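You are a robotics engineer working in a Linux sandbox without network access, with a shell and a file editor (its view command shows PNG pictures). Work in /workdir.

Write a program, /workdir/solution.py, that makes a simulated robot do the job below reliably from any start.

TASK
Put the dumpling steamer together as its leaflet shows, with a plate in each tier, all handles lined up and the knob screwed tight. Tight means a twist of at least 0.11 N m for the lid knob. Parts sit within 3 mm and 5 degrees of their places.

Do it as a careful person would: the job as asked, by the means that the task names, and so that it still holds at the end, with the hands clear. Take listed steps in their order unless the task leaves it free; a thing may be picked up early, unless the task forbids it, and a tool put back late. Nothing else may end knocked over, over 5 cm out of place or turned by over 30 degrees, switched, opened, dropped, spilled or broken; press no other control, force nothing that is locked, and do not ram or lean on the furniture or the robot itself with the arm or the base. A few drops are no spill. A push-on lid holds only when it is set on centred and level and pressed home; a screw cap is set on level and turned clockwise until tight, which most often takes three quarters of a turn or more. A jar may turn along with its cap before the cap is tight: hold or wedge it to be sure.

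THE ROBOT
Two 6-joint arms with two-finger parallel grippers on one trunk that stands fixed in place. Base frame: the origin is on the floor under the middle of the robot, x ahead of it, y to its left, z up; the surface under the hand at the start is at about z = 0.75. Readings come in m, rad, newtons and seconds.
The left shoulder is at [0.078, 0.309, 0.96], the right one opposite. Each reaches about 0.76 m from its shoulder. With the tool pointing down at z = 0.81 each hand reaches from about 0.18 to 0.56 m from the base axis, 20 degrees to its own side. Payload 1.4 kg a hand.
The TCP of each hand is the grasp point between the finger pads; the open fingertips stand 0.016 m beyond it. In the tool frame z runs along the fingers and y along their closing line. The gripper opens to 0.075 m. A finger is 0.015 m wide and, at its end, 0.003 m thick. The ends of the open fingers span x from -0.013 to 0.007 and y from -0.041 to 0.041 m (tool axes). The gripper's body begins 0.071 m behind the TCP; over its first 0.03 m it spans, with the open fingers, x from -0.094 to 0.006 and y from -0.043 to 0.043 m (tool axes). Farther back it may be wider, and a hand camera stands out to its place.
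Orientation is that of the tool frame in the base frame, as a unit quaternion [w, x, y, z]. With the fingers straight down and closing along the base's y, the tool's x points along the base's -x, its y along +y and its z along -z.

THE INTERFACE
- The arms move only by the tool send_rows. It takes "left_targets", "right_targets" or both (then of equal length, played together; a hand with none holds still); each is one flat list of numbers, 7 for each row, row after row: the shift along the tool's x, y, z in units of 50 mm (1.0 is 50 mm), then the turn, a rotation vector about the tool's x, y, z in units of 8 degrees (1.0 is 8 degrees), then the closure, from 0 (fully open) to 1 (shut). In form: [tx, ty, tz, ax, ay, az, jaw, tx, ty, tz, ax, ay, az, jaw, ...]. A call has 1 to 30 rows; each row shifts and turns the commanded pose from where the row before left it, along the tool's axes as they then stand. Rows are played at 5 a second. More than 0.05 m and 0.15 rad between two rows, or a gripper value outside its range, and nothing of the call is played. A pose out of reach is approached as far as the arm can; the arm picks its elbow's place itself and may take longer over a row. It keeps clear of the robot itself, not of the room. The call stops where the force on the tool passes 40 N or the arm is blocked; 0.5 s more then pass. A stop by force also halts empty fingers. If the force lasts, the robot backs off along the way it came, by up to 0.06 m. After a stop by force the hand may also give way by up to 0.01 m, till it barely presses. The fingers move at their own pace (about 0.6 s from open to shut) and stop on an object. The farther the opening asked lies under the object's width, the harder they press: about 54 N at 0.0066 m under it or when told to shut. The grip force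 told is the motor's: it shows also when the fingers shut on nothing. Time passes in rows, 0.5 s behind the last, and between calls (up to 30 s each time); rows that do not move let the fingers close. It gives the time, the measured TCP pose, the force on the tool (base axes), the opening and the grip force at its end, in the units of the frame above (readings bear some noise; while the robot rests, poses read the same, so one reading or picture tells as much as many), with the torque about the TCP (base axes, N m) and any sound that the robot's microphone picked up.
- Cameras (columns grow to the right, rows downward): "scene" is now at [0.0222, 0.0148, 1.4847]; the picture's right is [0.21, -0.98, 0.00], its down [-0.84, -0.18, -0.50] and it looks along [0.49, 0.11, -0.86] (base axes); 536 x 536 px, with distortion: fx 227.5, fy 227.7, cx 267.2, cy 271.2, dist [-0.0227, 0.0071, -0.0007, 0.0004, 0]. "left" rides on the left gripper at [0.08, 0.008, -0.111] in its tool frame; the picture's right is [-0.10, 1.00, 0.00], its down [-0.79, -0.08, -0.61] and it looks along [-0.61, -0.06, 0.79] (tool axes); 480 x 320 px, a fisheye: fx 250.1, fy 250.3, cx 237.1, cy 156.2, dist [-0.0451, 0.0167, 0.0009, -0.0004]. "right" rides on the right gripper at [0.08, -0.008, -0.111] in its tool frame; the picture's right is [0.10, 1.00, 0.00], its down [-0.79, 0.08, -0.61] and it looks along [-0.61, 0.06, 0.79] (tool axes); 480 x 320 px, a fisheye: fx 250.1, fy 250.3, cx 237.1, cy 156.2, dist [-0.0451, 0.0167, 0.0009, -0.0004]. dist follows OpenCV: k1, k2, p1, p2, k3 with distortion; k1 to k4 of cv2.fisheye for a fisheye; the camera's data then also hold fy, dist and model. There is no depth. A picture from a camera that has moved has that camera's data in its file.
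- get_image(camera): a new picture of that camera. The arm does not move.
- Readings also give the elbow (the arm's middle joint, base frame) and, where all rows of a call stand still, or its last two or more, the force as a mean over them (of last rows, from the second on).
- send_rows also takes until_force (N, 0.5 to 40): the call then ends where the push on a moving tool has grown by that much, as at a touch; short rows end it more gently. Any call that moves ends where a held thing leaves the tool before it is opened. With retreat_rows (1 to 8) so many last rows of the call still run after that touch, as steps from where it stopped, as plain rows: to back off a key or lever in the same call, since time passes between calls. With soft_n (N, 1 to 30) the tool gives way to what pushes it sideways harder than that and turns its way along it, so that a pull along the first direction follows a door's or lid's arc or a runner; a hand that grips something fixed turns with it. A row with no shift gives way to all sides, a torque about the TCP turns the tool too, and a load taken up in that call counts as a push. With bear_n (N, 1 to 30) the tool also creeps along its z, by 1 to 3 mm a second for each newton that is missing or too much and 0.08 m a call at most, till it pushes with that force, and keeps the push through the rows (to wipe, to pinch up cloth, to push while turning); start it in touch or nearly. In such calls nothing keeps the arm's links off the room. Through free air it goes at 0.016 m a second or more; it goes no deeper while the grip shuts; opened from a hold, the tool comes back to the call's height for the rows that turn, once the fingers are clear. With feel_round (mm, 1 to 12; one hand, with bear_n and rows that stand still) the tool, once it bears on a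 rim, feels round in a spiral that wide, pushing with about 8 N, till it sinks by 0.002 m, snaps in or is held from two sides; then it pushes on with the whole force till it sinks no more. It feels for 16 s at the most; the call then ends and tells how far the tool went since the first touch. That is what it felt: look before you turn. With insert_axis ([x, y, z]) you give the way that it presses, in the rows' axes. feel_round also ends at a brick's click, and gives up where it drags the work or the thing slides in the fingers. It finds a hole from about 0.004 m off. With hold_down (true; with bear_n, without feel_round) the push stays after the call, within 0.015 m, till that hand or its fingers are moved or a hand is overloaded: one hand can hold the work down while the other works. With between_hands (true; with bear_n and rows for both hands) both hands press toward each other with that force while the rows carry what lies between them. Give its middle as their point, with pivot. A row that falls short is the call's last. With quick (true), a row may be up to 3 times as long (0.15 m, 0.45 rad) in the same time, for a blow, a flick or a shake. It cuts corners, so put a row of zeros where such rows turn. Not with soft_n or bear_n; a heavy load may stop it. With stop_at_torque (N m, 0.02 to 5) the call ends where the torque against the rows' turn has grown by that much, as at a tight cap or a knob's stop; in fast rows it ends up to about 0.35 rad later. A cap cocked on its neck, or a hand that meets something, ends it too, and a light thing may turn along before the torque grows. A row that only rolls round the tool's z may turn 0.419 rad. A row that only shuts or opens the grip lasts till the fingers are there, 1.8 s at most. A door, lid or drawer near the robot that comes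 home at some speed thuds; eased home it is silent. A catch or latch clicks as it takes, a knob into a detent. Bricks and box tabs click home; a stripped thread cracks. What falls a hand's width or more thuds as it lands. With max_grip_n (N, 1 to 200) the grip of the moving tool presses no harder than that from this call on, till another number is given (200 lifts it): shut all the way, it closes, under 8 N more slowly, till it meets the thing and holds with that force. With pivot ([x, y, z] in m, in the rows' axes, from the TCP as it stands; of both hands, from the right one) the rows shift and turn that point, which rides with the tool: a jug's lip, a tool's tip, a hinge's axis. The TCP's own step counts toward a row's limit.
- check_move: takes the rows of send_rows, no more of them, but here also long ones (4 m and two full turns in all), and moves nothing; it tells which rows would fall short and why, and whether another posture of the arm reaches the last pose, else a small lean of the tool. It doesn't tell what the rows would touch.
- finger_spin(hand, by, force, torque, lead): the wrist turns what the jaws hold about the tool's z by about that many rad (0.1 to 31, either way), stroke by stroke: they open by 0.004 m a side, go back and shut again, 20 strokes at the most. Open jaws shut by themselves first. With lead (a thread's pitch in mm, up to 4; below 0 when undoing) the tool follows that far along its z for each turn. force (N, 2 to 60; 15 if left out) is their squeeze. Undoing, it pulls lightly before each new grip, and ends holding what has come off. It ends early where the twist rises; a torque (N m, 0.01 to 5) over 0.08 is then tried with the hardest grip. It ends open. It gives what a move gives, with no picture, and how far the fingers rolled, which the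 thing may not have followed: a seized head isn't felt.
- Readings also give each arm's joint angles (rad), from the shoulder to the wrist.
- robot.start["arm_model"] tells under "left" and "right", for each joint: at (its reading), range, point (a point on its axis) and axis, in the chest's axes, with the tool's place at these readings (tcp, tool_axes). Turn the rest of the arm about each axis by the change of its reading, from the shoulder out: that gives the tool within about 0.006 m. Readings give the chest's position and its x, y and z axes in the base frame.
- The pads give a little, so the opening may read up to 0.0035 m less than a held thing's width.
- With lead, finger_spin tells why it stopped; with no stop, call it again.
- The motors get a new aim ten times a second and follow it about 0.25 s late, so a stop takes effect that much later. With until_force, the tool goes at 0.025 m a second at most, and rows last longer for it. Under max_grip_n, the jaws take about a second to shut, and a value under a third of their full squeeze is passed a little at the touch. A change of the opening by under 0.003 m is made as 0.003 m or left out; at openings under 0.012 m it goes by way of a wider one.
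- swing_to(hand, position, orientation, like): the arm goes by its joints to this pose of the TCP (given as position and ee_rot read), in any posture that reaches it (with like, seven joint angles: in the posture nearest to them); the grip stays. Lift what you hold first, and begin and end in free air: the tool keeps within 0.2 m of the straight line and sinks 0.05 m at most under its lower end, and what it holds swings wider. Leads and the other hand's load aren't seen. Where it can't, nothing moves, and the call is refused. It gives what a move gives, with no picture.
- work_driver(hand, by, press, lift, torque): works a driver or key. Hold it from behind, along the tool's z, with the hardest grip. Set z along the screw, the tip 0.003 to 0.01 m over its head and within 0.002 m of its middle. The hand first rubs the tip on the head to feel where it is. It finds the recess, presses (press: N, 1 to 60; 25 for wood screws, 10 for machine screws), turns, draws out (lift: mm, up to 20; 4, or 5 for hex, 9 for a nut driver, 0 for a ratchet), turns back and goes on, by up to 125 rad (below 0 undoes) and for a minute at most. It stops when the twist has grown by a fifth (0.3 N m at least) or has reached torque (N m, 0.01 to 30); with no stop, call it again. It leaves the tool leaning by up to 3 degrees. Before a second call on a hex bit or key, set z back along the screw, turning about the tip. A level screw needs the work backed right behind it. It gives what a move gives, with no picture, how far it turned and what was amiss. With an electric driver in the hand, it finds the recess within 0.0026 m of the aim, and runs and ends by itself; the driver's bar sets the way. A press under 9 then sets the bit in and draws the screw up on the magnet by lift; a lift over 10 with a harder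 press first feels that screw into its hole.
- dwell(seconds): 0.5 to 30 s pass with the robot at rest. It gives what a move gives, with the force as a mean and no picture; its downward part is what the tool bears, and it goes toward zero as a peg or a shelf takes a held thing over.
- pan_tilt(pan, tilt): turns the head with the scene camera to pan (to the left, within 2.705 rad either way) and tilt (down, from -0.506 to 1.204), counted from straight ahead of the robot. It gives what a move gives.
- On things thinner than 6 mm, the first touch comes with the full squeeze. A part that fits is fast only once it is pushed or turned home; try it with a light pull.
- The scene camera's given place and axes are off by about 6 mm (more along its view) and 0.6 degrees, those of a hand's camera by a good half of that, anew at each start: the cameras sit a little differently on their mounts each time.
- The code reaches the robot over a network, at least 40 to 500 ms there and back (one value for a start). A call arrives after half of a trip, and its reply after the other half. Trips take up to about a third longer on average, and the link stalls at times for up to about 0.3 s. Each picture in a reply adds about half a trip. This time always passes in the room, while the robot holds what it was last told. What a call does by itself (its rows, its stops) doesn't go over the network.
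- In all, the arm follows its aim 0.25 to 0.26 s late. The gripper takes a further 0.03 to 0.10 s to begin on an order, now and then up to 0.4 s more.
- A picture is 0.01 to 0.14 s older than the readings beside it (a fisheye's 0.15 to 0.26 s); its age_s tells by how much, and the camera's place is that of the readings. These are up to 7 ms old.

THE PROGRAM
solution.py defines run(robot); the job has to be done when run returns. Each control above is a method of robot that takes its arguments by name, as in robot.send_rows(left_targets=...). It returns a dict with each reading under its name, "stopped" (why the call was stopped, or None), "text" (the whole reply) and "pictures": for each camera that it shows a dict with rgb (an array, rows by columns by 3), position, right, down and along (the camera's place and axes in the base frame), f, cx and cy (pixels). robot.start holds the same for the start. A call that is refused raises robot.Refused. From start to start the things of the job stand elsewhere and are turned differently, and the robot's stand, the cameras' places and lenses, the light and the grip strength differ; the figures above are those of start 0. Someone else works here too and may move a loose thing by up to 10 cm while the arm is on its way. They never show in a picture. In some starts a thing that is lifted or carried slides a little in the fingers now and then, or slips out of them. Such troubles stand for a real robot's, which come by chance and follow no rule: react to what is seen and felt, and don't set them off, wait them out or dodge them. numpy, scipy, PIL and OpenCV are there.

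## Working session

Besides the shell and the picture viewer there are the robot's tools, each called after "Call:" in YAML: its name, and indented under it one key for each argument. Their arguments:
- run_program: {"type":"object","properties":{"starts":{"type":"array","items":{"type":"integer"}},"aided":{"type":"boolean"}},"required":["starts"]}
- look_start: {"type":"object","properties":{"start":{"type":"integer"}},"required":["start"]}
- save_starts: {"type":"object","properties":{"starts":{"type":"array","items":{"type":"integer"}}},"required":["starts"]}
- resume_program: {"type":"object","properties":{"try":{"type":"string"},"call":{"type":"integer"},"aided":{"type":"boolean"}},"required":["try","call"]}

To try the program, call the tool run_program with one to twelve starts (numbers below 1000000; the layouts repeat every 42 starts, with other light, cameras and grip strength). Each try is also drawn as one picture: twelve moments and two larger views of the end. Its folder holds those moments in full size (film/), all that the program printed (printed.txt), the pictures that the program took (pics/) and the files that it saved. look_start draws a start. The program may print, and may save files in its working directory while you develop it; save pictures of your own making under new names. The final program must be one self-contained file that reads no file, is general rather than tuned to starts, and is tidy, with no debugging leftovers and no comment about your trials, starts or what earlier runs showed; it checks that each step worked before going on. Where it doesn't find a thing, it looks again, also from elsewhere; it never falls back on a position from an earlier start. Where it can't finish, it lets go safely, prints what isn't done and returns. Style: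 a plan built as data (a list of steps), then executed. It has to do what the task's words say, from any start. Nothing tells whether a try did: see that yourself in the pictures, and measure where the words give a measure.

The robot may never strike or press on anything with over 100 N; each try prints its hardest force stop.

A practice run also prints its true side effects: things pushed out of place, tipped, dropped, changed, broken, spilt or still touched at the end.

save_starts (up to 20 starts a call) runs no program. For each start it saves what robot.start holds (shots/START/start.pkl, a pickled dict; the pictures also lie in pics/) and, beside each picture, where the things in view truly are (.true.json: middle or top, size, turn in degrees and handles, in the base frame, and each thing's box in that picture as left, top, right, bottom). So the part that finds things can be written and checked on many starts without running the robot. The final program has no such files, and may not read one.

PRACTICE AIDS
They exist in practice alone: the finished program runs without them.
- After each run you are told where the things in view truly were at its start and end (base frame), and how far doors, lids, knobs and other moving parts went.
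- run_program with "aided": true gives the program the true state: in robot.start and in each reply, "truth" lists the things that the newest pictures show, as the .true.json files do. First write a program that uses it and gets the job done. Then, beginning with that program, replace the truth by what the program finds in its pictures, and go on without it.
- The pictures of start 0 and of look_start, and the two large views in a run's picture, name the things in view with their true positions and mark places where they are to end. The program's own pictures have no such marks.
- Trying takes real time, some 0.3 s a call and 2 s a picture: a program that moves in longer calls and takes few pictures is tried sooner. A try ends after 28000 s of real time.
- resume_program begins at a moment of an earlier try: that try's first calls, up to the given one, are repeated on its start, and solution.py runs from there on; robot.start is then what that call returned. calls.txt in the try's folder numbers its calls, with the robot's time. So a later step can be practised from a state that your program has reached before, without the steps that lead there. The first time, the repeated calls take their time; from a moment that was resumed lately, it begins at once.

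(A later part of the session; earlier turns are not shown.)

```bash
cd /workdir; python3 -c "
import json,glob
for s in range(20):
    T={}
    for c in ['scene','left','right']:
        d=json.load(open(f'shots/{s}/pics/000_{c}.true.json'))
        for t in d['things']:
            T[(t['name'],tuple(t['centre']))]=t
    print('--',s)
    for k,t in sorted(T.items()):
        print('  ',t['name'],t['centre'],t['size'],t['yaw'],t['tilt'],t['foot_top_z'], {a:b for a,b in t.items() if a not in ('name','centre','size','yaw','tilt','foot_top_z','box')})
"
python3 -c "
import cv2,numpy as np
ims=[cv2.imread(f'shots/{s}/pics/000_scene.png') for s in range(12)]
print([i.shape for i in ims])
ims=[cv2.resize(i,(536,536))[60:420] for i in ims]
cv2.imwrite('/tmp/a.png', np.vstack([np.hstack(ims[i*3:i*3+3]) for i in range(4)]))
"
```

```text
-- 0
   lid knob [0.486, -0.266, 0.77] [0.032, 0.032, 0.024] 155.0 0 [0.758, 0.782] {}
   perforated plate [0.296, -0.248, 0.77] [0.134, 0.134, 0.025] -2.0 0 [0.758, 0.783] {}
   perforated plate [0.316, -0.077, 0.77] [0.134, 0.134, 0.025] 172.0 0 [0.758, 0.783] {}
   perforated plate [0.575, -0.093, 0.768] [0.134, 0.134, 0.025] 76.0 5 [0.749, 0.788] {}
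   plate board [0.389, -0.143, 0.754] [0.32, 0.32, 0.008] -94.0 0 [0.75, 0.758] {}
   steamer lid [0.504, 0.593, 0.78] [0.188, 0.144, 0.044] -59.0 0 [0.758, 0.802] {}
   steamer pot [0.407, 0.154, 0.785] [0.188, 0.144, 0.07] -91.0 0 [0.75, 0.82] {}
   steamer tier [0.334, 0.582, 0.784] [0.188, 0.144, 0.052] -59.0 0 [0.758, 0.81] {}
   steamer tier [0.346, 0.393, 0.784] [0.188, 0.144, 0.052] -59.0 0 [0.758, 0.81] {}
   steamer tier [0.516, 0.403, 0.784] [0.188, 0.144, 0.052] -59.0 0 [0.758, 0.81] {}
   tier board [0.425, 0.493, 0.754] [0.37, 0.33, 0.008] -87.0 0 [0.75, 0.758] {}
-- 1
   lid knob [0.57, -0.354, 0.77] [0.032, 0.032, 0.024] -60.0 0 [0.758, 0.782] {}
   perforated plate [0.326, -0.149, 0.77] [0.134, 0.134, 0.025] -15.0 0 [0.758, 0.783] {}
   perforated plate [0.374, -0.366, 0.77] [0.134, 0.134, 0.025] 133.0 0 [0.758, 0.783] {}
   perforated plate [0.595, -0.145, 0.77] [0.134, 0.134, 0.025] -106.0 7 [0.748, 0.792] {}
   plate board [0.429, -0.244, 0.754] [0.32, 0.32, 0.008] -91.0 0 [0.75, 0.758] {}
   steamer lid [0.535, 0.48, 0.78] [0.188, 0.144, 0.044] -62.0 0 [0.758, 0.802] {}
   steamer pot [0.475, 0.068, 0.785] [0.188, 0.144, 0.07] -90.0 0 [0.75, 0.82] {}
   steamer tier [0.365, 0.29, 0.784] [0.188, 0.144, 0.052] -62.0 0 [0.758, 0.81] {}
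   steamer tier [0.365, 0.48, 0.784] [0.188, 0.144, 0.052] -62.0 0 [0.758, 0.81] {}
   steamer tier [0.535, 0.29, 0.784] [0.188, 0.144, 0.052] -62.0 0 [0.758, 0.81] {}
   tier board [0.45, 0.385, 0.754] [0.37, 0.33, 0.008] -90.0 0 [0.75, 0.758] {}
-- 2
   lid knob [0.432, -0.295, 0.77] [0.032, 0.032, 0.024] 63.0 0 [0.758, 0.782] {}
   perforated plate [0.284, -0.33, 0.77] [0.134, 0.134, 0.025] -92.0 0 [0.758, 0.783] {}
   perforated plate [0.338, -0.143, 0.77] [0.134, 0.134, 0.025] -93.0 0 [0.758, 0.783] {}
   perforated plate [0.552, -0.15, 0.77] [0.134, 0.134, 0.025] 174.0 0 [0.758, 0.783] {}
   plate board [0.415, -0.23, 0.754] [0.32, 0.32, 0.008] -93.0 0 [0.75, 0.758] {}
   steamer lid [0.485, 0.48, 0.78] [0.188, 0.144, 0.044] -62.0 0 [0.758, 0.802] {}
   steamer pot [0.424, 0.058, 0.785] [0.188, 0.144, 0.07] -90.0 0 [0.75, 0.82] {}
   steamer tier [0.315, 0.29, 0.784] [0.188, 0.144, 0.052] -62.0 0 [0.758, 0.81] {}
   steamer tier [0.315, 0.48, 0.784] [0.188, 0.144, 0.052] -62.0 0 [0.758, 0.81] {}
   steamer tier [0.485, 0.29, 0.784] [0.188, 0.144, 0.052] -62.0 0 [0.758, 0.81] {}
   tier board [0.4, 0.385, 0.754] [0.37, 0.33, 0.008] -90.0 0 [0.75, 0.758] {}
-- 3
   lid knob [0.316, -0.237, 0.77] [0.032, 0.032, 0.024] 140.0 0 [0.758, 0.782] {}
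   perforated plate [0.345, -0.12, 0.77] [0.134, 0.134, 0.025] 81.0 0 [0.758, 0.783] {}
   perforated plate [0.448, -0.299, 0.77] [0.134, 0.134, 0.025] 78.0 6 [0.748, 0.791] {}
   perforated plate [0.605, -0.027, 0.77] [0.134, 0.134, 0.025] -172.0 0 [0.758, 0.783] {}
   plate board [0.449, -0.13, 0.754] [0.32, 0.32, 0.008] -90.0 0 [0.75, 0.758] {}
   steamer lid [0.535, 0.58, 0.78] [0.188, 0.144, 0.044] -62.0 0 [0.758, 0.802] {}
   steamer pot [0.475, 0.168, 0.785] [0.188, 0.144, 0.07] -90.0 0 [0.75, 0.82] {}
   steamer tier [0.365, 0.39, 0.784] [0.188, 0.144, 0.052] -62.0 0 [0.758, 0.81] {}
   steamer tier [0.365, 0.58, 0.784] [0.188, 0.144, 0.052] -62.0 0 [0.758, 0.81] {}
   steamer tier [0.535, 0.39, 0.784] [0.188, 0.144, 0.052] -62.0 0 [0.758, 0.81] {}
   tier board [0.45, 0.485, 0.754] [0.37, 0.33, 0.008] -90.0 0 [0.75, 0.758] {}
-- 4
   lid knob [0.528, -0.28, 0.77] [0.032, 0.032, 0.024] 35.0 0 [0.758, 0.782] {}
   perforated plate [0.269, -0.006, 0.77] [0.134, 0.134, 0.025] -90.0 6 [0.75, 0.789] {}
   perforated plate [0.28, -0.32, 0.77] [0.134, 0.134, 0.025] -169.0 0 [0.758, 0.783] {}
   perforated plate [0.519, -0.107, 0.77] [0.134, 0.134, 0.025] -69.0 0 [0.758, 0.783] {}
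   plate board [0.4, -0.175, 0.754] [0.32, 0.32, 0.008] -90.0 0 [0.75, 0.758] {}
   steamer lid [0.485, 0.53, 0.78] [0.188, 0.144, 0.044] -62.0 0 [0.758, 0.802] {}
   steamer pot [0.425, 0.118, 0.785] [0.188, 0.144, 0.07] -90.0 0 [0.75, 0.82] {}
   steamer tier [0.315, 0.34, 0.784] [0.188, 0.144, 0.052] -62.0 0 [0.758, 0.81] {}
   steamer tier [0.315, 0.53, 0.784] [0.188, 0.144, 0.052] -62.0 0 [0.758, 0.81] {}
   steamer tier [0.485, 0.34, 0.784] [0.188, 0.144, 0.052] -62.0 0 [0.758, 0.81] {}
   tier board [0.4, 0.435, 0.754] [0.37, 0.33, 0.008] -90.0 0 [0.75, 0.758] {}
-- 5
   lid knob [0.567, -0.234, 0.77] [0.032, 0.032, 0.024] -169.0 0 [0.758, 0.782] {}
   perforated plate [0.358, -0.363, 0.77] [0.134, 0.134, 0.025] 27.0 6 [0.747, 0.792] {}
   perforated plate [0.374, -0.113, 0.77] [0.134, 0.134, 0.025] -88.0 0 [0.758, 0.783] {}
   perforated plate [0.573, -0.091, 0.77] [0.134, 0.134, 0.025] -114.0 0 [0.758, 0.783] {}
   plate board [0.459, -0.192, 0.754] [0.32, 0.32, 0.008] -88.0 0 [0.75, 0.758] {}
   steamer lid [0.552, 0.554, 0.78] [0.188, 0.144, 0.044] -57.0 0 [0.758, 0.802] {}
   steamer pot [0.476, 0.114, 0.785] [0.188, 0.144, 0.07] -96.0 0 [0.75, 0.82] {}
   steamer tier [0.383, 0.538, 0.784] [0.188, 0.144, 0.052] -57.0 0 [0.758, 0.81] {}
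   steamer tier [0.4, 0.349, 0.784] [0.188, 0.144, 0.052] -57.0 0 [0.758, 0.81] {}
   steamer tier [0.57, 0.365, 0.784] [0.188, 0.144, 0.052] -57.0 0 [0.758, 0.81] {}
   tier board [0.476, 0.451, 0.754] [0.37, 0.33, 0.008] -85.0 0 [0.75, 0.758] {}
-- 6
   lid knob [0.547, -0.351, 0.77] [0.032, 0.032, 0.024] 176.0 0 [0.758, 0.782] {}
   perforated plate [0.414, -0.108, 0.77] [0.134, 0.134, 0.025] -91.0 0 [0.758, 0.783] {}
   perforated plate [0.433, -0.309, 0.77] [0.134, 0.134, 0.025] -164.0 0 [0.758, 0.783] {}
   perforated plate [0.676, -0.112, 0.769] [0.134, 0.134, 0.025] 161.0 5 [0.748, 0.789] {}
   plate board [0.494, -0.191, 0.754] [0.32, 0.32, 0.008] -91.0 0 [0.75, 0.758] {}
   steamer lid [0.615, 0.551, 0.78] [0.188, 0.144, 0.044] -64.0 0 [0.758, 0.802] {}
   steamer pot [0.519, 0.098, 0.785] [0.188, 0.144, 0.07] -90.0 0 [0.75, 0.82] {}
   steamer tier [0.438, 0.367, 0.784] [0.188, 0.144, 0.052] -64.0 0 [0.758, 0.81] {}
   steamer tier [0.445, 0.557, 0.784] [0.188, 0.144, 0.052] -64.0 0 [0.758, 0.81] {}
   steamer tier [0.608, 0.361, 0.784] [0.188, 0.144, 0.052] -64.0 0 [0.758, 0.81] {}
   tier board [0.527, 0.459, 0.754] [0.37, 0.33, 0.008] -92.0 0 [0.75, 0.758] {}
-- 7
   lid knob [0.275, -0.216, 0.762] [0.032, 0.032, 0.024] -78.0 0 [0.75, 0.774] {}
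   perforated plate [0.353, -0.109, 0.77] [0.134, 0.134, 0.025] -171.0 0 [0.758, 0.783] {}
   perforated plate [0.379, -0.287, 0.77] [0.134, 0.134, 0.025] 85.0 0 [0.758, 0.783] {}
   perforated plate [0.596, -0.125, 0.77] [0.134, 0.134, 0.025] 100.0 0 [0.758, 0.783] {}
   plate board [0.447, -0.193, 0.754] [0.32, 0.32, 0.008] -91.0 0 [0.75, 0.758] {}
   steamer lid [0.605, 0.6, 0.777] [0.188, 0.144, 0.044] 140.0 5 [0.748, 0.806] {}
   steamer pot [0.456, 0.108, 0.785] [0.188, 0.144, 0.07] -81.0 0 [0.75, 0.82] {}
   steamer tier [0.365, 0.34, 0.784] [0.188, 0.144, 0.052] -62.0 0 [0.758, 0.81] {}
   steamer tier [0.365, 0.53, 0.784] [0.188, 0.144, 0.052] -62.0 0 [0.758, 0.81] {}
   steamer tier [0.535, 0.34, 0.784] [0.188, 0.144, 0.052] -62.0 0 [0.758, 0.81] {}
   tier board [0.45, 0.435, 0.754] [0.37, 0.33, 0.008] -90.0 0 [0.75, 0.758] {}
-- 8
   lid knob [0.567, -0.255, 0.77] [0.032, 0.032, 0.024] 134.0 0 [0.758, 0.782] {}
   perforated plate [0.311, -0.338, 0.769] [0.134, 0.134, 0.025] 155.0 6 [0.748, 0.791] {}
   perforated plate [0.32, -0.126, 0.77] [0.134, 0.134, 0.025] -125.0 0 [0.758, 0.783] {}
   perforated plate [0.501, -0.093, 0.77] [0.134, 0.134, 0.025] -93.0 0 [0.758, 0.783] {}
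   plate board [0.415, -0.171, 0.754] [0.32, 0.32, 0.008] -93.0 0 [0.75, 0.758] {}
   steamer lid [0.485, 0.53, 0.78] [0.188, 0.144, 0.044] -62.0 0 [0.758, 0.802] {}
   steamer pot [0.4, 0.115, 0.785] [0.188, 0.144, 0.07] -90.0 0 [0.75, 0.82] {}
   steamer tier [0.315, 0.34, 0.784] [0.188, 0.144, 0.052] -62.0 0 [0.758, 0.81] {}
   steamer tier [0.315, 0.53, 0.784] [0.188, 0.144, 0.052] -62.0 0 [0.758, 0.81] {}
   steamer tier [0.485, 0.34, 0.784] [0.188, 0.144, 0.052] -62.0 0 [0.758, 0.81] {}
   tier board [0.4, 0.435, 0.754] [0.37, 0.33, 0.008] -90.0 0 [0.75, 0.758] {}
-- 9
   lid knob [0.586, -0.251, 0.77] [0.032, 0.032, 0.024] 138.0 0 [0.758, 0.782] {}
   perforated plate [0.345, -0.271, 0.77] [0.134, 0.134, 0.025] 125.0 0 [0.758, 0.783] {}
   perforated plate [0.396, -0.011, 0.77] [0.134, 0.134, 0.025] -177.0 0 [0.758, 0.783] {}
   perforated plate [0.57, -0.062, 0.77] [0.134, 0.134, 0.025] 180.0 0 [0.758, 0.783] {}
   plate board [0.46, -0.128, 0.754] [0.32, 0.32, 0.008] -94.0 0 [0.75, 0.758] {}
   steamer lid [0.563, 0.588, 0.78] [0.188, 0.144, 0.044] -64.0 0 [0.758, 0.802] {}
   steamer pot [0.475, 0.168, 0.785] [0.188, 0.144, 0.07] -90.0 0 [0.75, 0.82] {}
   steamer tier [0.388, 0.403, 0.784] [0.188, 0.144, 0.052] -64.0 0 [0.758, 0.81] {}
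   steamer tier [0.393, 0.593, 0.784] [0.188, 0.144, 0.052] -64.0 0 [0.758, 0.81] {}
   steamer tier [0.558, 0.398, 0.784] [0.188, 0.144, 0.052] -64.0 0 [0.758, 0.81] {}
   tier board [0.476, 0.495, 0.754] [0.37, 0.33, 0.008] -92.0 0 [0.75, 0.758] {}
-- 10
   lid knob [0.445, -0.254, 0.77] [0.032, 0.032, 0.024] 77.0 0 [0.758, 0.782] {}
   perforated plate [0.253, -0.097, 0.77] [0.134, 0.134, 0.025] 114.0 0 [0.758, 0.783] {}
   perforated plate [0.318, -0.294, 0.77] [0.134, 0.134, 0.025] -35.0 0 [0.758, 0.783] {}
   perforated plate [0.498, -0.059, 0.77] [0.134, 0.134, 0.025] 179.0 0 [0.758, 0.783] {}
   plate board [0.383, -0.169, 0.754] [0.32, 0.32, 0.008] -92.0 0 [0.75, 0.758] {}
   steamer lid [0.513, 0.533, 0.78] [0.188, 0.144, 0.044] -62.0 0 [0.758, 0.802] {}
   steamer pot [0.425, 0.118, 0.785] [0.188, 0.144, 0.07] -90.0 0 [0.75, 0.82] {}
   steamer tier [0.343, 0.532, 0.784] [0.188, 0.144, 0.052] -62.0 0 [0.758, 0.81] {}
   steamer tier [0.344, 0.342, 0.784] [0.188, 0.144, 0.052] -62.0 0 [0.758, 0.81] {}
   steamer tier [0.514, 0.343, 0.784] [0.188, 0.144, 0.052] -62.0 0 [0.758, 0.81] {}
   tier board [0.428, 0.437, 0.754] [0.37, 0.33, 0.008] -90.0 0 [0.75, 0.758] {}
-- 11
   lid knob [0.468, -0.203, 0.77] [0.032, 0.032, 0.024] 161.0 0 [0.758, 0.782] {}
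   perforated plate [0.343, -0.051, 0.77] [0.134, 0.134, 0.025] -95.0 0 [0.758, 0.783] {}
   perforated plate [0.361, -0.212, 0.77] [0.134, 0.134, 0.025] -94.0 0 [0.758, 0.783] {}
   perforated plate [0.595, -0.048, 0.77] [0.134, 0.134, 0.025] -161.0 0 [0.758, 0.783] {}
   plate board [0.448, -0.136, 0.754] [0.32, 0.32, 0.008] -94.0 0 [0.75, 0.758] {}
   steamer lid [0.626, 0.618, 0.778] [0.188, 0.144, 0.044] 90.0 5 [0.748, 0.808] {}
   steamer pot [0.461, 0.166, 0.785] [0.188, 0.144, 0.07] -90.0 0 [0.75, 0.82] {}
   steamer tier [0.365, 0.39, 0.784] [0.188, 0.144, 0.052] -62.0 0 [0.758, 0.81] {}
   steamer tier [0.365, 0.58, 0.784] [0.188, 0.144, 0.052] -62.0 0 [0.758, 0.81] {}
   steamer tier [0.609, 0.426, 0.784] [0.188, 0.144, 0.052] 6.0 0 [0.758, 0.81] {}
   tier board [0.45, 0.485, 0.754] [0.37, 0.33, 0.008] -90.0 0 [0.75, 0.758] {}
-- 12
   lid knob [0.397, -0.259, 0.77] [0.032, 0.032, 0.024] 10.0 0 [0.758, 0.782] {}
   perforated plate [0.26, -0.303, 0.77] [0.134, 0.134, 0.025] 86.0 0 [0.758, 0.783] {}
   perforated plate [0.294, -0.123, 0.77] [0.134, 0.134, 0.025] -88.0 0 [0.758, 0.783] {}
   perforated plate [0.473, -0.088, 0.77] [0.134, 0.134, 0.025] -91.0 0 [0.758, 0.783] {}
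   plate board [0.379, -0.202, 0.754] [0.32, 0.32, 0.008] -88.0 0 [0.75, 0.758] {}
   steamer lid [0.473, 0.595, 0.779] [0.188, 0.144, 0.044] -98.0 6 [0.745, 0.813] {}
   steamer pot [0.364, 0.104, 0.785] [0.188, 0.144, 0.07] -87.0 0 [0.75, 0.82] {}
   steamer tier [0.265, 0.34, 0.784] [0.188, 0.144, 0.052] -62.0 0 [0.758, 0.81] {}
   steamer tier [0.278, 0.591, 0.784] [0.188, 0.144, 0.052] -86.0 0 [0.758, 0.81] {}
   steamer tier [0.435, 0.34, 0.784] [0.188, 0.144, 0.052] -62.0 0 [0.758, 0.81] {}
   tier board [0.35, 0.435, 0.754] [0.37, 0.33, 0.008] -90.0 0 [0.75, 0.758] {}
-- 13
   lid knob [0.534, 0.08, 0.762] [0.032, 0.032, 0.024] 44.0 0 [0.75, 0.774] {}
   perforated plate [0.274, -0.137, 0.77] [0.134, 0.134, 0.025] -85.0 0 [0.758, 0.783] {}
   perforated plate [0.451, -0.115, 0.77] [0.134, 0.134, 0.025] -85.0 0 [0.758, 0.783] {}
   perforated plate [0.453, -0.317, 0.77] [0.134, 0.134, 0.025] 53.0 0 [0.758, 0.783] {}
   plate board [0.376, -0.203, 0.754] [0.32, 0.32, 0.008] -85.0 0 [0.75, 0.758] {}
   steamer lid [0.435, 0.53, 0.78] [0.188, 0.144, 0.044] -62.0 0 [0.758, 0.802] {}
   steamer pot [0.366, 0.102, 0.785] [0.188, 0.144, 0.07] -92.0 0 [0.75, 0.82] {}
   steamer tier [0.265, 0.34, 0.784] [0.188, 0.144, 0.052] -62.0 0 [0.758, 0.81] {}
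   steamer tier [0.265, 0.53, 0.784] [0.188, 0.144, 0.052] -62.0 0 [0.758, 0.81] {}
   steamer tier [0.435, 0.34, 0.784] [0.188, 0.144, 0.052] -62.0 0 [0.758, 0.81] {}
   tier board [0.35, 0.435, 0.754] [0.37, 0.33, 0.008] -90.0 0 [0.75, 0.758] {}
-- 14
   lid knob [0.401, -0.257, 0.77] [0.032, 0.032, 0.024] -62.0 0 [0.758, 0.782] {}
   perforated plate [0.257, -0.324, 0.77] [0.134, 0.134, 0.025] 14.0 0 [0.758, 0.783] {}
   perforated plate [0.313, -0.109, 0.77] [0.134, 0.134, 0.025] -91.0 0 [0.758, 0.783] {}
   perforated plate [0.549, -0.096, 0.77] [0.134, 0.134, 0.025] -177.0 0 [0.758, 0.783] {}
   plate board [0.393, -0.193, 0.754] [0.32, 0.32, 0.008] -91.0 0 [0.75, 0.758] {}
   steamer lid [0.554, 0.594, 0.778] [0.188, 0.144, 0.044] -129.0 5 [0.746, 0.809] {}
   steamer pot [0.414, 0.103, 0.785] [0.188, 0.144, 0.07] -90.0 0 [0.75, 0.82] {}
   steamer tier [0.297, 0.599, 0.784] [0.188, 0.144, 0.052] 116.0 0 [0.758, 0.81] {}
   steamer tier [0.315, 0.34, 0.784] [0.188, 0.144, 0.052] -62.0 0 [0.758, 0.81] {}
   steamer tier [0.485, 0.34, 0.784] [0.188, 0.144, 0.052] -62.0 0 [0.758, 0.81] {}
   tier board [0.4, 0.435, 0.754] [0.37, 0.33, 0.008] -90.0 0 [0.75, 0.758] {}
-- 15
   lid knob [0.351, 0.11, 0.762] [0.032, 0.032, 0.024] -14.0 0 [0.75, 0.774] {}
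   perforated plate [0.391, -0.108, 0.77] [0.134, 0.134, 0.025] -90.0 0 [0.758, 0.783] {}
   perforated plate [0.419, -0.293, 0.77] [0.134, 0.134, 0.025] 23.0 0 [0.758, 0.783] {}
   perforated plate [0.628, -0.278, 0.77] [0.134, 0.134, 0.025] 39.0 0 [0.758, 0.783] {}
   plate board [0.52, -0.15, 0.754] [0.32, 0.32, 0.008] -93.0 0 [0.75, 0.758] {}
   steamer lid [0.585, 0.58, 0.78] [0.188, 0.144, 0.044] -62.0 0 [0.758, 0.802] {}
   steamer pot [0.527, 0.165, 0.785] [0.188, 0.144, 0.07] -88.0 0 [0.75, 0.82] {}
   steamer tier [0.415, 0.39, 0.784] [0.188, 0.144, 0.052] -62.0 0 [0.758, 0.81] {}
   steamer tier [0.415, 0.58, 0.784] [0.188, 0.144, 0.052] -62.0 0 [0.758, 0.81] {}
   steamer tier [0.585, 0.39, 0.784] [0.188, 0.144, 0.052] -62.0 0 [0.758, 0.81] {}
   tier board [0.5, 0.485, 0.754] [0.37, 0.33, 0.008] -90.0 0 [0.75, 0.758] {}
-- 16
   lid knob [0.603, -0.208, 0.77] [0.032, 0.032, 0.024] -69.0 0 [0.758, 0.782] {}
   perforated plate [0.383, -0.298, 0.769] [0.134, 0.134, 0.025] 171.0 6 [0.748, 0.79] {}
   perforated plate [0.403, -0.085, 0.77] [0.134, 0.134, 0.025] -113.0 0 [0.758, 0.783] {}
   perforated plate [0.606, -0.031, 0.77] [0.134, 0.134, 0.025] -14.0 7 [0.748, 0.793] {}
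   plate board [0.45, -0.12, 0.754] [0.32, 0.32, 0.008] -85.0 0 [0.75, 0.758] {}
   steamer lid [0.535, 0.58, 0.78] [0.188, 0.144, 0.044] -62.0 0 [0.758, 0.802] {}
   steamer pot [0.475, 0.168, 0.785] [0.188, 0.144, 0.07] -90.0 0 [0.75, 0.82] {}
   steamer tier [0.365, 0.39, 0.784] [0.188, 0.144, 0.052] -62.0 0 [0.758, 0.81] {}
   steamer tier [0.365, 0.58, 0.784] [0.188, 0.144, 0.052] -62.0 0 [0.758, 0.81] {}
   steamer tier [0.535, 0.39, 0.784] [0.188, 0.144, 0.052] -62.0 0 [0.758, 0.81] {}
   tier board [0.45, 0.485, 0.754] [0.37, 0.33, 0.008] -90.0 0 [0.75, 0.758] {}
-- 17
   lid knob [0.34, 0.125, 0.762] [0.032, 0.032, 0.024] -155.0 0 [0.75, 0.774] {}
   perforated plate [0.371, -0.088, 0.77] [0.134, 0.134, 0.025] 2.0 0 [0.758, 0.783] {}
   perforated plate [0.377, -0.33, 0.77] [0.134, 0.134, 0.025] -150.0 7 [0.747, 0.793] {}
   perforated plate [0.605, -0.161, 0.77] [0.134, 0.134, 0.025] 68.0 0 [0.758, 0.783] {}
   plate board [0.478, -0.175, 0.754] [0.32, 0.32, 0.008] -97.0 0 [0.75, 0.758] {}
   steamer lid [0.604, 0.57, 0.779] [0.188, 0.144, 0.044] -163.0 6 [0.746, 0.811] {}
   steamer pot [0.475, 0.118, 0.785] [0.188, 0.144, 0.07] -90.0 0 [0.75, 0.82] {}
   steamer tier [0.365, 0.34, 0.784] [0.188, 0.144, 0.052] -62.0 0 [0.758, 0.81] {}
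   steamer tier [0.365, 0.53, 0.784] [0.188, 0.144, 0.052] -62.0 0 [0.758, 0.81] {}
   steamer tier [0.535, 0.34, 0.784] [0.188, 0.144, 0.052] -62.0 0 [0.758, 0.81] {}
   tier board [0.45, 0.435, 0.754] [0.37, 0.33, 0.008] -90.0 0 [0.75, 0.758] {}
-- 18
   lid knob [0.273, 0.15, 0.762] [0.032, 0.032, 0.024] 84.0 0 [0.75, 0.774] {}
   perforated plate [0.282, -0.054, 0.77] [0.134, 0.134, 0.025] -11.0 0 [0.758, 0.783] {}
   perforated plate [0.302, -0.278, 0.77] [0.134, 0.134, 0.025] 4.0 0 [0.758, 0.783] {}
   perforated plate [0.583, -0.117, 0.769] [0.134, 0.134, 0.025] -1.0 6 [0.749, 0.789] {}
   plate board [0.412, -0.128, 0.754] [0.32, 0.32, 0.008] -88.0 0 [0.75, 0.758] {}
   steamer lid [0.544, 0.647, 0.778] [0.188, 0.144, 0.044] 12.0 5 [0.745, 0.81] {}
   steamer pot [0.419, 0.153, 0.785] [0.188, 0.144, 0.07] -93.0 0 [0.75, 0.82] {}
   steamer tier [0.315, 0.39, 0.784] [0.188, 0.144, 0.052] -62.0 0 [0.758, 0.81] {}
   steamer tier [0.315, 0.58, 0.784] [0.188, 0.144, 0.052] -62.0 0 [0.758, 0.81] {}
   steamer tier [0.485, 0.39, 0.784] [0.188, 0.144, 0.052] -62.0 0 [0.758, 0.81] {}
   tier board [0.4, 0.485, 0.754] [0.37, 0.33, 0.008] -90.0 0 [0.75, 0.758] {}
-- 19
   lid knob [0.515, -0.089, 0.77] [0.032, 0.032, 0.024] -113.0 0 [0.758, 0.782] {}
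   perforated plate [0.382, -0.274, 0.77] [0.134, 0.134, 0.025] -54.0 7 [0.747, 0.793] {}
   perforated plate [0.41, -0.023, 0.77] [0.134, 0.134, 0.025] 80.0 0 [0.758, 0.783] {}
   perforated plate [0.619, -0.055, 0.77] [0.134, 0.134, 0.025] 85.0 0 [0.758, 0.783] {}
   plate board [0.461, -0.112, 0.754] [0.32, 0.32, 0.008] -94.0 0 [0.75, 0.758] {}
   steamer lid [0.535, 0.58, 0.78] [0.188, 0.144, 0.044] -62.0 0 [0.758, 0.802] {}
   steamer pot [0.475, 0.168, 0.785] [0.188, 0.144, 0.07] -90.0 0 [0.75, 0.82] {}
   steamer tier [0.365, 0.39, 0.784] [0.188, 0.144, 0.052] -62.0 0 [0.758, 0.81] {}
   steamer tier [0.365, 0.58, 0.784] [0.188, 0.144, 0.052] -62.0 0 [0.758, 0.81] {}
   steamer tier [0.535, 0.39, 0.784] [0.188, 0.144, 0.052] -62.0 0 [0.758, 0.81] {}
   tier board [0.45, 0.485, 0.754] [0.37, 0.33, 0.008] -90.0 0 [0.75, 0.758] {}
[(536, 536, 3), (536, 536, 3), (536, 536, 3), (536, 536, 3), (536, 536, 3), (536, 536, 3), (536, 536, 3), (536, 536, 3), (536, 536, 3), (536, 536, 3), (536, 536, 3), (536, 536, 3)]
```

View /tmp/a.png

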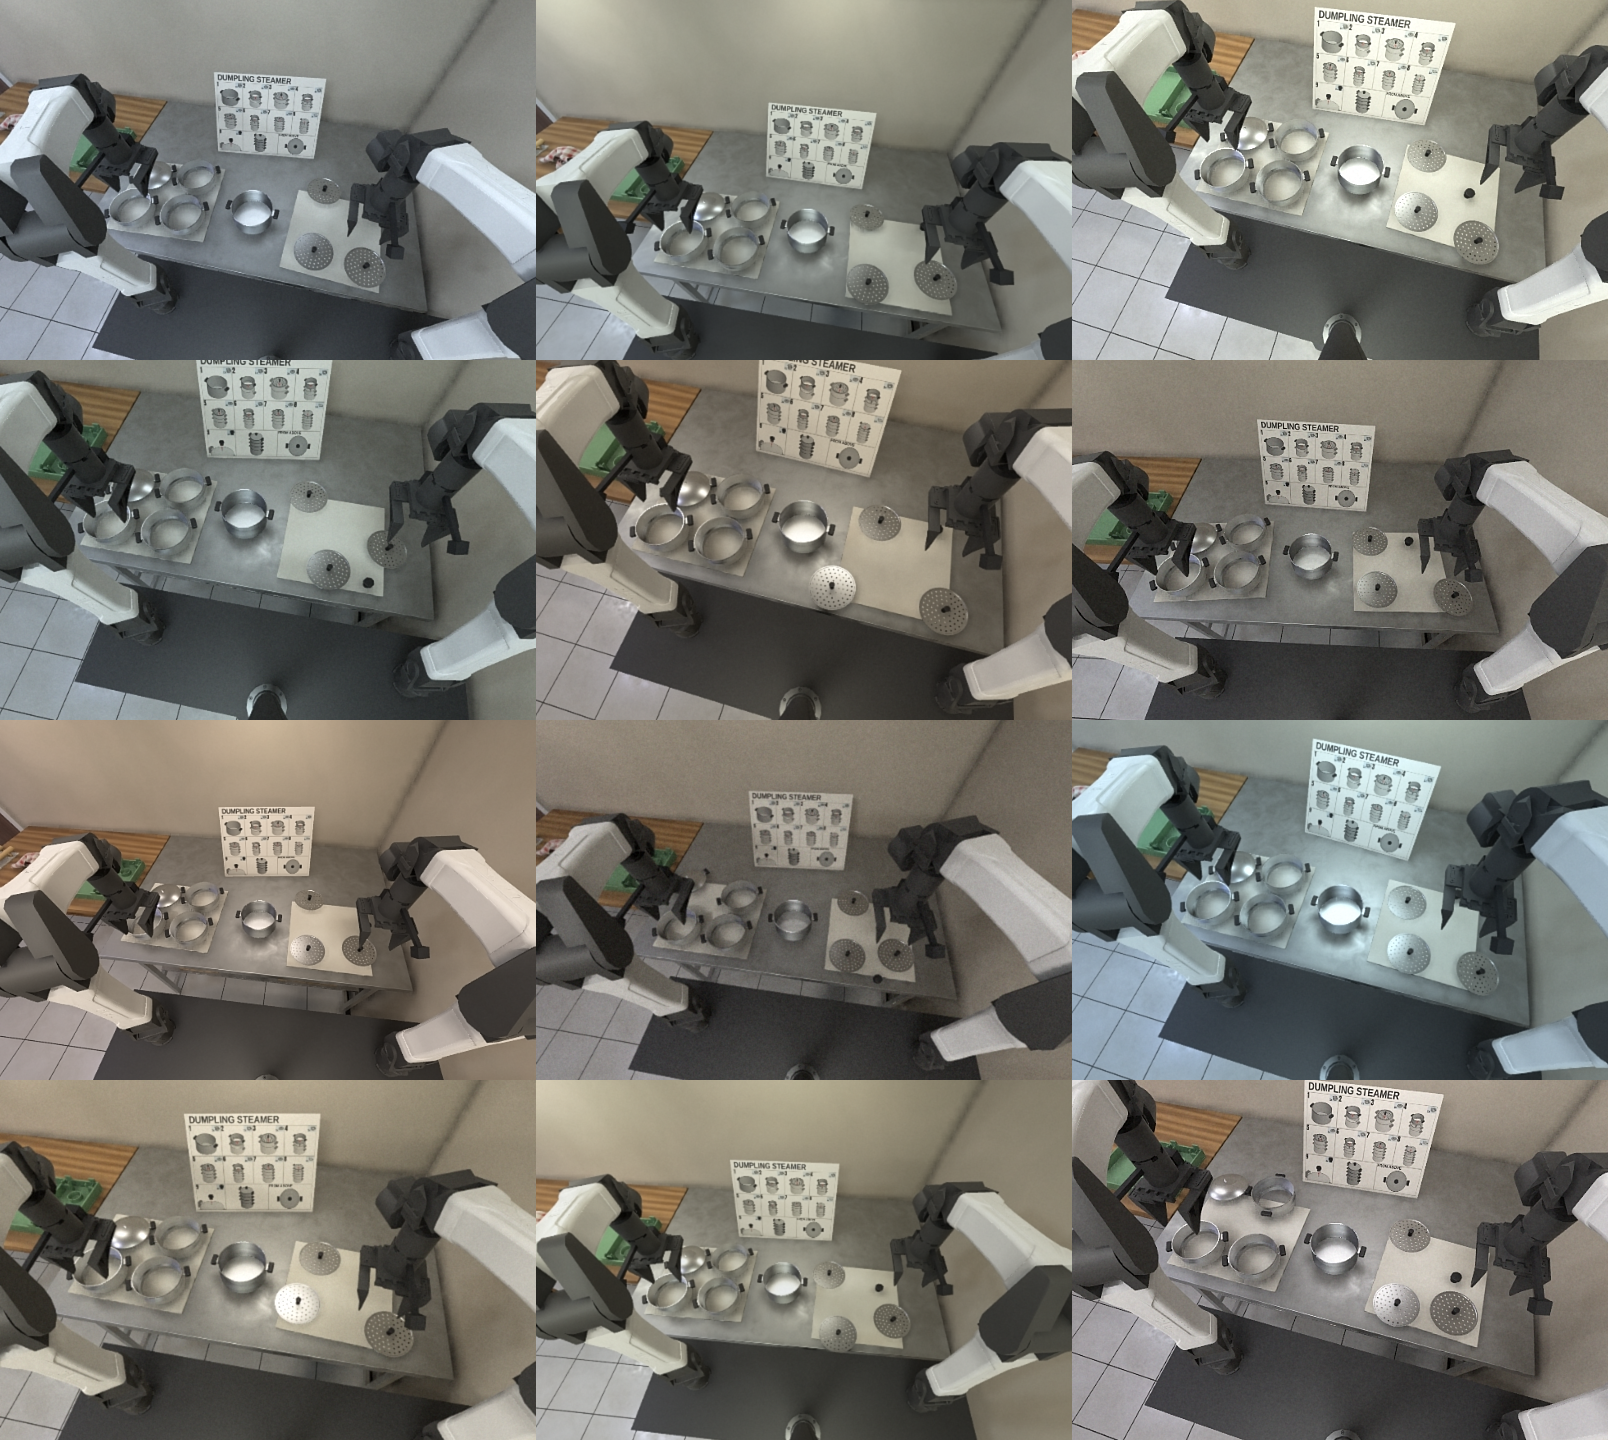

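```bash
cd /workdir; python3 -c "
import json,glob,pickle
for s in range(20,40):
    T={}
    for c in ['scene','left','right']:
        d=json.load(open(f'shots/{s}/pics/000_{c}.true.json'))
        for t in d['things']:
            T[(t['name'],tuple(t['centre']))]=t
    print('--',s, ' | '.join(f\"{t['name'].split()[-1]} {t['centre'][0]:.2f},{t['centre'][1]:.2f} y{t['yaw']:.0f}\"+(f\" t{t['tilt']}\" if t['tilt'] else '') for k,t in sorted(T.items())))
for s in range(40):
    d=pickle.load(open(f'shots/{s}/start.pkl','rb'))
    p=d['pictures']
    print(s,d['left_position'],d['right_position'],d['head pan, tilt'],p['scene']['f'],p['left']['f'],p['right']['f'],p['left']['rgb'].shape, d['chest position'])
"
python3 -c "
import cv2,numpy as np
ims=[cv2.imread(f'shots/{s}/pics/000_scene.png') for s in range(20,40)]
ims=[cv2.resize(i,(536,536))[90:380,30:480] for i in ims]
cv2.imwrite('/tmp/a.png', np.vstack([np.hstack(ims[i*4:i*4+4]) for i in range(5)]))
"
```

```text
-- 20 knob 0.21,0.07 y169 | plate 0.25,-0.31 y-22 | plate 0.28,-0.11 y-1 | plate 0.44,-0.33 y-157 | board 0.37,-0.18 y-92 | lid 0.51,0.55 y-69 | pot 0.36,0.11 y-96 | tier 0.25,0.60 y-65 | tier 0.27,0.34 y-62 | tier 0.51,0.31 y-173 t6 | board 0.35,0.43 y-90
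-- 21 knob 0.21,-0.10 y146 t180 | plate 0.34,-0.35 y-66 | plate 0.38,-0.09 y-97 | plate 0.55,-0.15 y-101 | board 0.42,-0.20 y-91 | lid 0.48,0.53 y-62 | pot 0.40,0.10 y-91 | tier 0.32,0.34 y-62 | tier 0.32,0.53 y-62 | tier 0.48,0.34 y-62 | board 0.40,0.43 y-90
-- 22 knob 0.58,-0.34 y89 | plate 0.40,-0.14 y-121 | plate 0.41,-0.38 y-111 | plate 0.59,-0.16 y-94 | board 0.50,-0.24 y-94 | lid 0.62,0.49 y-64 | pot 0.53,0.07 y-90 | tier 0.44,0.31 y-64 | tier 0.45,0.50 y-64 | tier 0.61,0.30 y-64 | board 0.53,0.40 y-92
-- 23 knob 0.61,0.13 y176 | plate 0.36,-0.03 y149 | plate 0.47,-0.25 y173 | plate 0.53,-0.04 y-90 | board 0.45,-0.12 y-90 | lid 0.54,0.58 y-62 | pot 0.47,0.17 y-90 | tier 0.36,0.39 y-62 | tier 0.36,0.58 y-62 | tier 0.54,0.39 y-62 | board 0.45,0.48 y-90
-- 24 knob 0.60,-0.23 y21 | plate 0.40,-0.06 y174 | plate 0.40,-0.32 y25 t5 | plate 0.64,0.06 y92 t5 | board 0.46,-0.13 y-87 | lid 0.58,0.62 y88 t7 | pot 0.46,0.16 y-82 | tier 0.36,0.39 y-62 | tier 0.36,0.67 y34 | tier 0.54,0.39 y-62 | board 0.45,0.48 y-90
-- 25 knob 0.52,-0.23 y-4 | plate 0.35,-0.12 y-2 | plate 0.41,-0.37 y164 t6 | plate 0.56,-0.10 y-162 | board 0.41,-0.20 y-89 | lid 0.55,0.59 y90 t5 | pot 0.41,0.10 y-92 | tier 0.32,0.34 y-62 | tier 0.33,0.61 y174 | tier 0.55,0.32 y10 | board 0.40,0.43 y-90
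-- 26 knob 0.41,-0.09 y154 | plate 0.30,0.03 y-82 t5 | plate 0.37,-0.32 y-46 t7 | plate 0.52,-0.04 y-89 | board 0.45,-0.15 y-87 | lid 0.54,0.58 y-62 | pot 0.47,0.17 y-90 | tier 0.36,0.39 y-62 | tier 0.36,0.58 y-62 | tier 0.54,0.39 y-62 | board 0.45,0.48 y-90
-- 27 knob 0.39,-0.36 y98 | plate 0.23,-0.33 y-53 | plate 0.26,-0.13 y-86 | plate 0.45,-0.12 y-82 | board 0.34,-0.20 y-86 | lid 0.43,0.57 y-92 | pot 0.36,0.09 y-93 | tier 0.23,0.57 y-85 | tier 0.24,0.34 y88 | tier 0.44,0.34 y-62
-- 28 knob 0.28,0.04 y-121 | plate 0.28,-0.32 y108 | plate 0.32,-0.09 y-90 | plate 0.57,-0.10 y36 t6 | board 0.40,-0.17 y-90 | lid 0.51,0.58 y-90 | pot 0.42,0.12 y-90 | tier 0.32,0.34 y-62 | tier 0.32,0.61 y-6 | tier 0.48,0.34 y-62 | board 0.40,0.43 y-90
-- 29 knob 0.52,-0.27 y-43 | plate 0.38,-0.34 y111 | plate 0.38,-0.14 y-14 | plate 0.62,-0.12 y-140 | board 0.50,-0.20 y-87 | lid 0.58,0.53 y-62 | pot 0.52,0.11 y-93 | tier 0.41,0.34 y-62 | tier 0.41,0.53 y-62 | tier 0.58,0.34 y-62 | board 0.50,0.43 y-90
-- 30 knob 0.56,-0.25 y154 | plate 0.33,-0.31 y114 t7 | plate 0.41,-0.08 y-1 | plate 0.57,-0.11 y-81 | board 0.42,-0.15 y-93 | lid 0.48,0.58 y-62 | pot 0.41,0.14 y-86 | tier 0.32,0.39 y-62 | tier 0.32,0.58 y-62 | tier 0.48,0.39 y-62 | board 0.40,0.48 y-90
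-- 31 knob 0.54,-0.19 y-171 | plate 0.36,-0.04 y-86 | plate 0.41,-0.21 y167 | plate 0.59,-0.04 y161 | board 0.45,-0.12 y-86 | lid 0.59,0.65 y4 t5 | pot 0.47,0.17 y-90 | tier 0.36,0.39 y-62 | tier 0.36,0.58 y-62 | tier 0.54,0.39 y-62 | board 0.45,0.48 y-90
-- 32 knob 0.58,0.10 y-56 | plate 0.28,-0.10 y118 | plate 0.44,-0.29 y61 | plate 0.47,-0.09 y114 | board 0.41,-0.19 y-89 | lid 0.53,0.58 y-85 t6 | pot 0.42,0.12 y-90 | tier 0.29,0.59 y28 | tier 0.32,0.34 y-62 | tier 0.48,0.34 y-62 | board 0.40,0.43 y-90
-- 33 knob 0.45,-0.31 y51 | plate 0.23,-0.35 y-129 t6 | plate 0.26,-0.10 y-89 | plate 0.51,-0.16 y-154 t6 | board 0.34,-0.18 y-89 | lid 0.43,0.53 y-62 | pot 0.35,0.10 y-89 | tier 0.27,0.34 y-62 | tier 0.27,0.53 y-62 | tier 0.43,0.34 y-62 | board 0.35,0.43 y-90
-- 34 knob 0.42,-0.33 y-10 t180 | plate 0.26,-0.24 y-35 | plate 0.27,-0.03 y80 | plate 0.54,-0.12 y62 | board 0.39,-0.12 y-91 | lid 0.55,0.60 y2 | pot 0.42,0.16 y-89 | tier 0.32,0.39 y-62 | tier 0.32,0.58 y-62 | tier 0.48,0.39 y-62 | board 0.40,0.48 y-90
-- 35 knob 0.51,-0.27 y-55 | plate 0.32,-0.32 y64 t7 | plate 0.34,-0.08 y-90 | plate 0.55,-0.09 y153 | board 0.42,-0.16 y-90 | lid 0.48,0.53 y-62 | pot 0.42,0.12 y-90 | tier 0.32,0.34 y-62 | tier 0.32,0.53 y-62 | tier 0.48,0.34 y-62 | board 0.40,0.43 y-90
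-- 36 knob 0.51,-0.22 y-102 | plate 0.36,-0.23 y17 | plate 0.43,-0.03 y75 | plate 0.66,-0.05 y-47 | board 0.49,-0.13 y-96 | lid 0.58,0.58 y-62 | pot 0.53,0.17 y-90 | tier 0.41,0.39 y-62 | tier 0.41,0.58 y-62 | tier 0.58,0.39 y-62 | board 0.50,0.48 y-90
-- 37 knob 0.58,0.04 y-158 | plate 0.29,-0.09 y83 | plate 0.29,-0.26 y-92 | plate 0.51,-0.24 y123 | board 0.38,-0.18 y-92 | lid 0.50,0.55 y-57 | pot 0.40,0.11 y-89 | tier 0.33,0.54 y-57 | tier 0.35,0.35 y-57 | tier 0.52,0.36 y-57 | board 0.43,0.45 y-85
-- 38 knob 0.57,-0.19 y-88 | plate 0.34,-0.06 y143 | plate 0.36,-0.27 y-100 | plate 0.56,-0.06 y-119 | board 0.43,-0.12 y-92 | lid 0.54,0.58 y-62 | pot 0.47,0.17 y-88 | tier 0.36,0.39 y-62 | tier 0.36,0.58 y-62 | tier 0.54,0.39 y-62 | board 0.45,0.48 y-90
-- 39 knob 0.40,-0.00 y-139 | plate 0.25,-0.04 y-108 | plate 0.31,-0.30 y-134 | plate 0.52,-0.14 y92 t6 | board 0.35,-0.14 y-91 | lid 0.43,0.58 y-62 | pot 0.37,0.16 y-88 | tier 0.27,0.39 y-62 | tier 0.27,0.58 y-62 | tier 0.43,0.39 y-62 | board 0.35,0.48 y-90
0 [0.2835, 0.4308, 1.0134] [0.2884, -0.168, 0.9871] [0.213, 1.044] 227.5 250.1 250.1 (320, 480, 3) [-0.0001, 0.0002, 0.9601]
1 [0.3014, 0.3967, 0.9846] [0.2937, -0.263, 1.0229] [0.157, 0.932] 237.6 250.1 250.1 (320, 480, 3) [-0.0, 0.0001, 0.96]
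2 [0.3017, 0.3928, 0.9865] [0.3451, -0.2693, 0.987] [0.251, 1.199] 244.9 250.1 250.1 (320, 480, 3) [-0.0001, -0.0001, 0.96]
3 [0.2824, 0.4383, 0.9851] [0.3433, -0.244, 0.9864] [0.183, 1.171] 256.4 250.1 250.1 (320, 480, 3) [0.0001, -0.0001, 0.96]
4 [0.2883, 0.4207, 0.9869] [0.3313, -0.2156, 0.9863] [0.251, 1.183] 265.2 250.1 250.1 (320, 480, 3) [-0.0, 0.0002, 0.9599]
5 [0.2899, 0.4202, 0.9843] [0.3214, -0.229, 0.9867] [0.037, 1.045] 241.3 250.1 250.1 (320, 480, 3) [0.0, -0.0, 0.9599]
6 [0.2917, 0.416, 0.9847] [0.3108, -0.2439, 1.0149] [0.11, 1.004] 207.1 250.1 250.1 (320, 480, 3) [-0.0, 0.0001, 0.9601]
7 [0.2892, 0.4184, 0.9862] [0.2856, -0.1723, 1.0316] [0.138, 1.052] 212.5 250.1 250.1 (320, 480, 3) [0.0, 0.0, 0.9599]
8 [0.2949, 0.4149, 0.9863] [0.2875, -0.1697, 1.0298] [0.255, 1.147] 244.1 250.1 250.1 (320, 480, 3) [0.0, -0.0001, 0.9601]
9 [0.2779, 0.4462, 0.9874] [0.2905, -0.1648, 0.987] [0.168, 1.063] 276.4 250.1 250.1 (320, 480, 3) [0.0, 0.0001, 0.9601]
10 [0.291, 0.4222, 0.9844] [0.3404, -0.2633, 0.9867] [0.087, 1.066] 214.5 250.1 250.1 (320, 480, 3) [-0.0, -0.0001, 0.96]
11 [0.2725, 0.4485, 1.0307] [0.332, -0.2126, 0.9865] [0.276, 1.127] 266.5 250.1 250.1 (320, 480, 3) [-0.0001, 0.0001, 0.9599]
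12 [0.2945, 0.4067, 1.0081] [0.2963, -0.261, 0.9869] [0.124, 1.194] 266.6 250.1 250.1 (320, 480, 3) [-0.0002, 0.0, 0.96]
13 [0.2776, 0.4372, 0.9842] [0.3002, -0.1466, 0.9866] [0.319, 1.047] 209.8 250.1 250.1 (320, 480, 3) [-0.0, 0.0002, 0.9601]
14 [0.294, 0.411, 0.9847] [0.3361, -0.2064, 0.9864] [0.113, 1.201] 274.7 250.1 250.1 (320, 480, 3) [-0.0001, 0.0001, 0.9602]
15 [0.2735, 0.4459, 0.9847] [0.2515, -0.1039, 1.0231] [0.117, 0.96] 211.5 250.1 250.1 (320, 480, 3) [-0.0, -0.0001, 0.9599]
16 [0.2775, 0.4448, 0.9853] [0.2763, -0.1881, 1.0324] [0.133, 1.089] 232.7 250.1 250.1 (320, 480, 3) [0.0, -0.0, 0.96]
17 [0.2755, 0.4493, 0.9857] [0.2975, -0.1528, 0.9869] [0.063, 1.035] 235.9 250.1 250.1 (320, 480, 3) [0.0001, -0.0, 0.96]
18 [0.2599, 0.4624, 1.0163] [0.3059, -0.132, 0.9866] [0.218, 1.103] 227.1 250.1 250.1 (320, 480, 3) [0.0, 0.0, 0.96]
19 [0.2678, 0.4574, 0.985] [0.2926, -0.1613, 0.987] [0.169, 1.103] 262.9 250.1 250.1 (320, 480, 3) [-0.0002, 0.0, 0.9599]
20 [0.2935, 0.4106, 0.9845] [0.3292, -0.2606, 0.9867] [0.103, 1.134] 222.7 250.1 250.1 (320, 480, 3) [0.0001, 0.0002, 0.9601]
21 [0.29, 0.416, 0.9853] [0.313, -0.2402, 0.9868] [0.264, 1.166] 264.6 250.1 250.1 (320, 480, 3) [-0.0001, 0.0001, 0.9601]
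22 [0.2967, 0.4003, 0.983] [0.3417, -0.2861, 0.9867] [-0.037, 0.846] 234.4 250.1 250.1 (320, 480, 3) [-0.0, -0.0001, 0.9601]
23 [0.2541, 0.4745, 0.9861] [0.3035, -0.1361, 0.9858] [0.239, 0.906] 232.5 250.1 250.1 (320, 480, 3) [-0.0, 0.0, 0.9601]
24 [0.2743, 0.4458, 0.9856] [0.24, -0.128, 1.0337] [0.194, 1.159] 267.9 250.1 250.1 (320, 480, 3) [-0.0, -0.0002, 0.9601]
25 [0.2915, 0.4125, 0.9841] [0.3358, -0.2081, 0.9862] [0.099, 1.052] 270.2 250.1 250.1 (320, 480, 3) [0.0003, -0.0003, 0.9599]
26 [0.2683, 0.4575, 0.9856] [0.3064, -0.1307, 0.9859] [0.087, 1.079] 226.3 250.1 250.1 (320, 480, 3) [-0.0001, -0.0002, 0.9601]
27 [0.2737, -0.0023, 0.9878] [0.3098, -0.2982, 0.9853] [0.075, 1.148] 251.3 250.1 250.1 (320, 480, 3) [0.0001, 0.0003, 0.9599]
28 [0.2782, 0.4424, 1.0112] [0.2879, -0.1634, 0.9868] [0.14, 0.953] 230.4 250.1 250.1 (320, 480, 3) [0.0, -0.0, 0.96]
29 [0.2891, 0.4153, 0.9855] [0.3338, -0.2108, 0.9864] [0.066, 1.15] 250.6 250.1 250.1 (320, 480, 3) [-0.0001, 0.0001, 0.9601]
30 [0.2878, 0.427, 1.0086] [0.2911, -0.162, 1.0223] [0.112, 1.176] 271.8 250.1 250.1 (320, 480, 3) [0.0001, -0.0, 0.9602]
31 [0.2682, 0.451, 0.984] [0.2964, -0.1533, 0.9865] [0.178, 1.18] 216.0 250.1 250.1 (320, 480, 3) [0.0001, 0.0001, 0.96]
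32 [0.2716, 0.4539, 0.985] [0.3005, -0.1457, 1.0221] [0.204, 1.14] 225.2 250.1 250.1 (320, 480, 3) [0.0001, -0.0001, 0.9602]
33 [0.3022, 0.3904, 0.9862] [0.3377, -0.3564, 0.9865] [0.168, 1.15] 223.3 250.1 250.1 (320, 480, 3) [0.0001, -0.0, 0.96]
34 [0.2832, 0.4333, 0.986] [0.3334, -0.2068, 0.9866] [0.234, 1.122] 243.3 250.1 250.1 (320, 480, 3) [-0.0002, 0.0002, 0.9599]
35 [0.2895, 0.419, 0.9856] [0.2921, -0.1623, 0.9865] [0.279, 1.141] 224.0 250.1 250.1 (320, 480, 3) [0.0, 0.0001, 0.9601]
36 [0.2743, 0.4517, 0.9852] [0.3325, -0.2119, 0.9865] [0.244, 1.121] 241.7 250.1 250.1 (320, 480, 3) [0.0001, -0.0001, 0.9601]
37 [0.2813, 0.4342, 0.9844] [0.3232, -0.2241, 0.9865] [0.147, 1.182] 209.0 250.1 250.1 (320, 480, 3) [0.0002, 0.0002, 0.96]
38 [0.2767, 0.4475, 0.985] [0.2923, -0.1596, 0.9871] [0.171, 1.065] 254.9 250.1 250.1 (320, 480, 3) [0.0, 0.0002, 0.9602]
39 [0.273, 0.4492, 0.9856] [0.2865, -0.1709, 0.9871] [0.202, 1.011] 206.9 250.1 250.1 (320, 480, 3) [0.0, 0.0001, 0.96]
```

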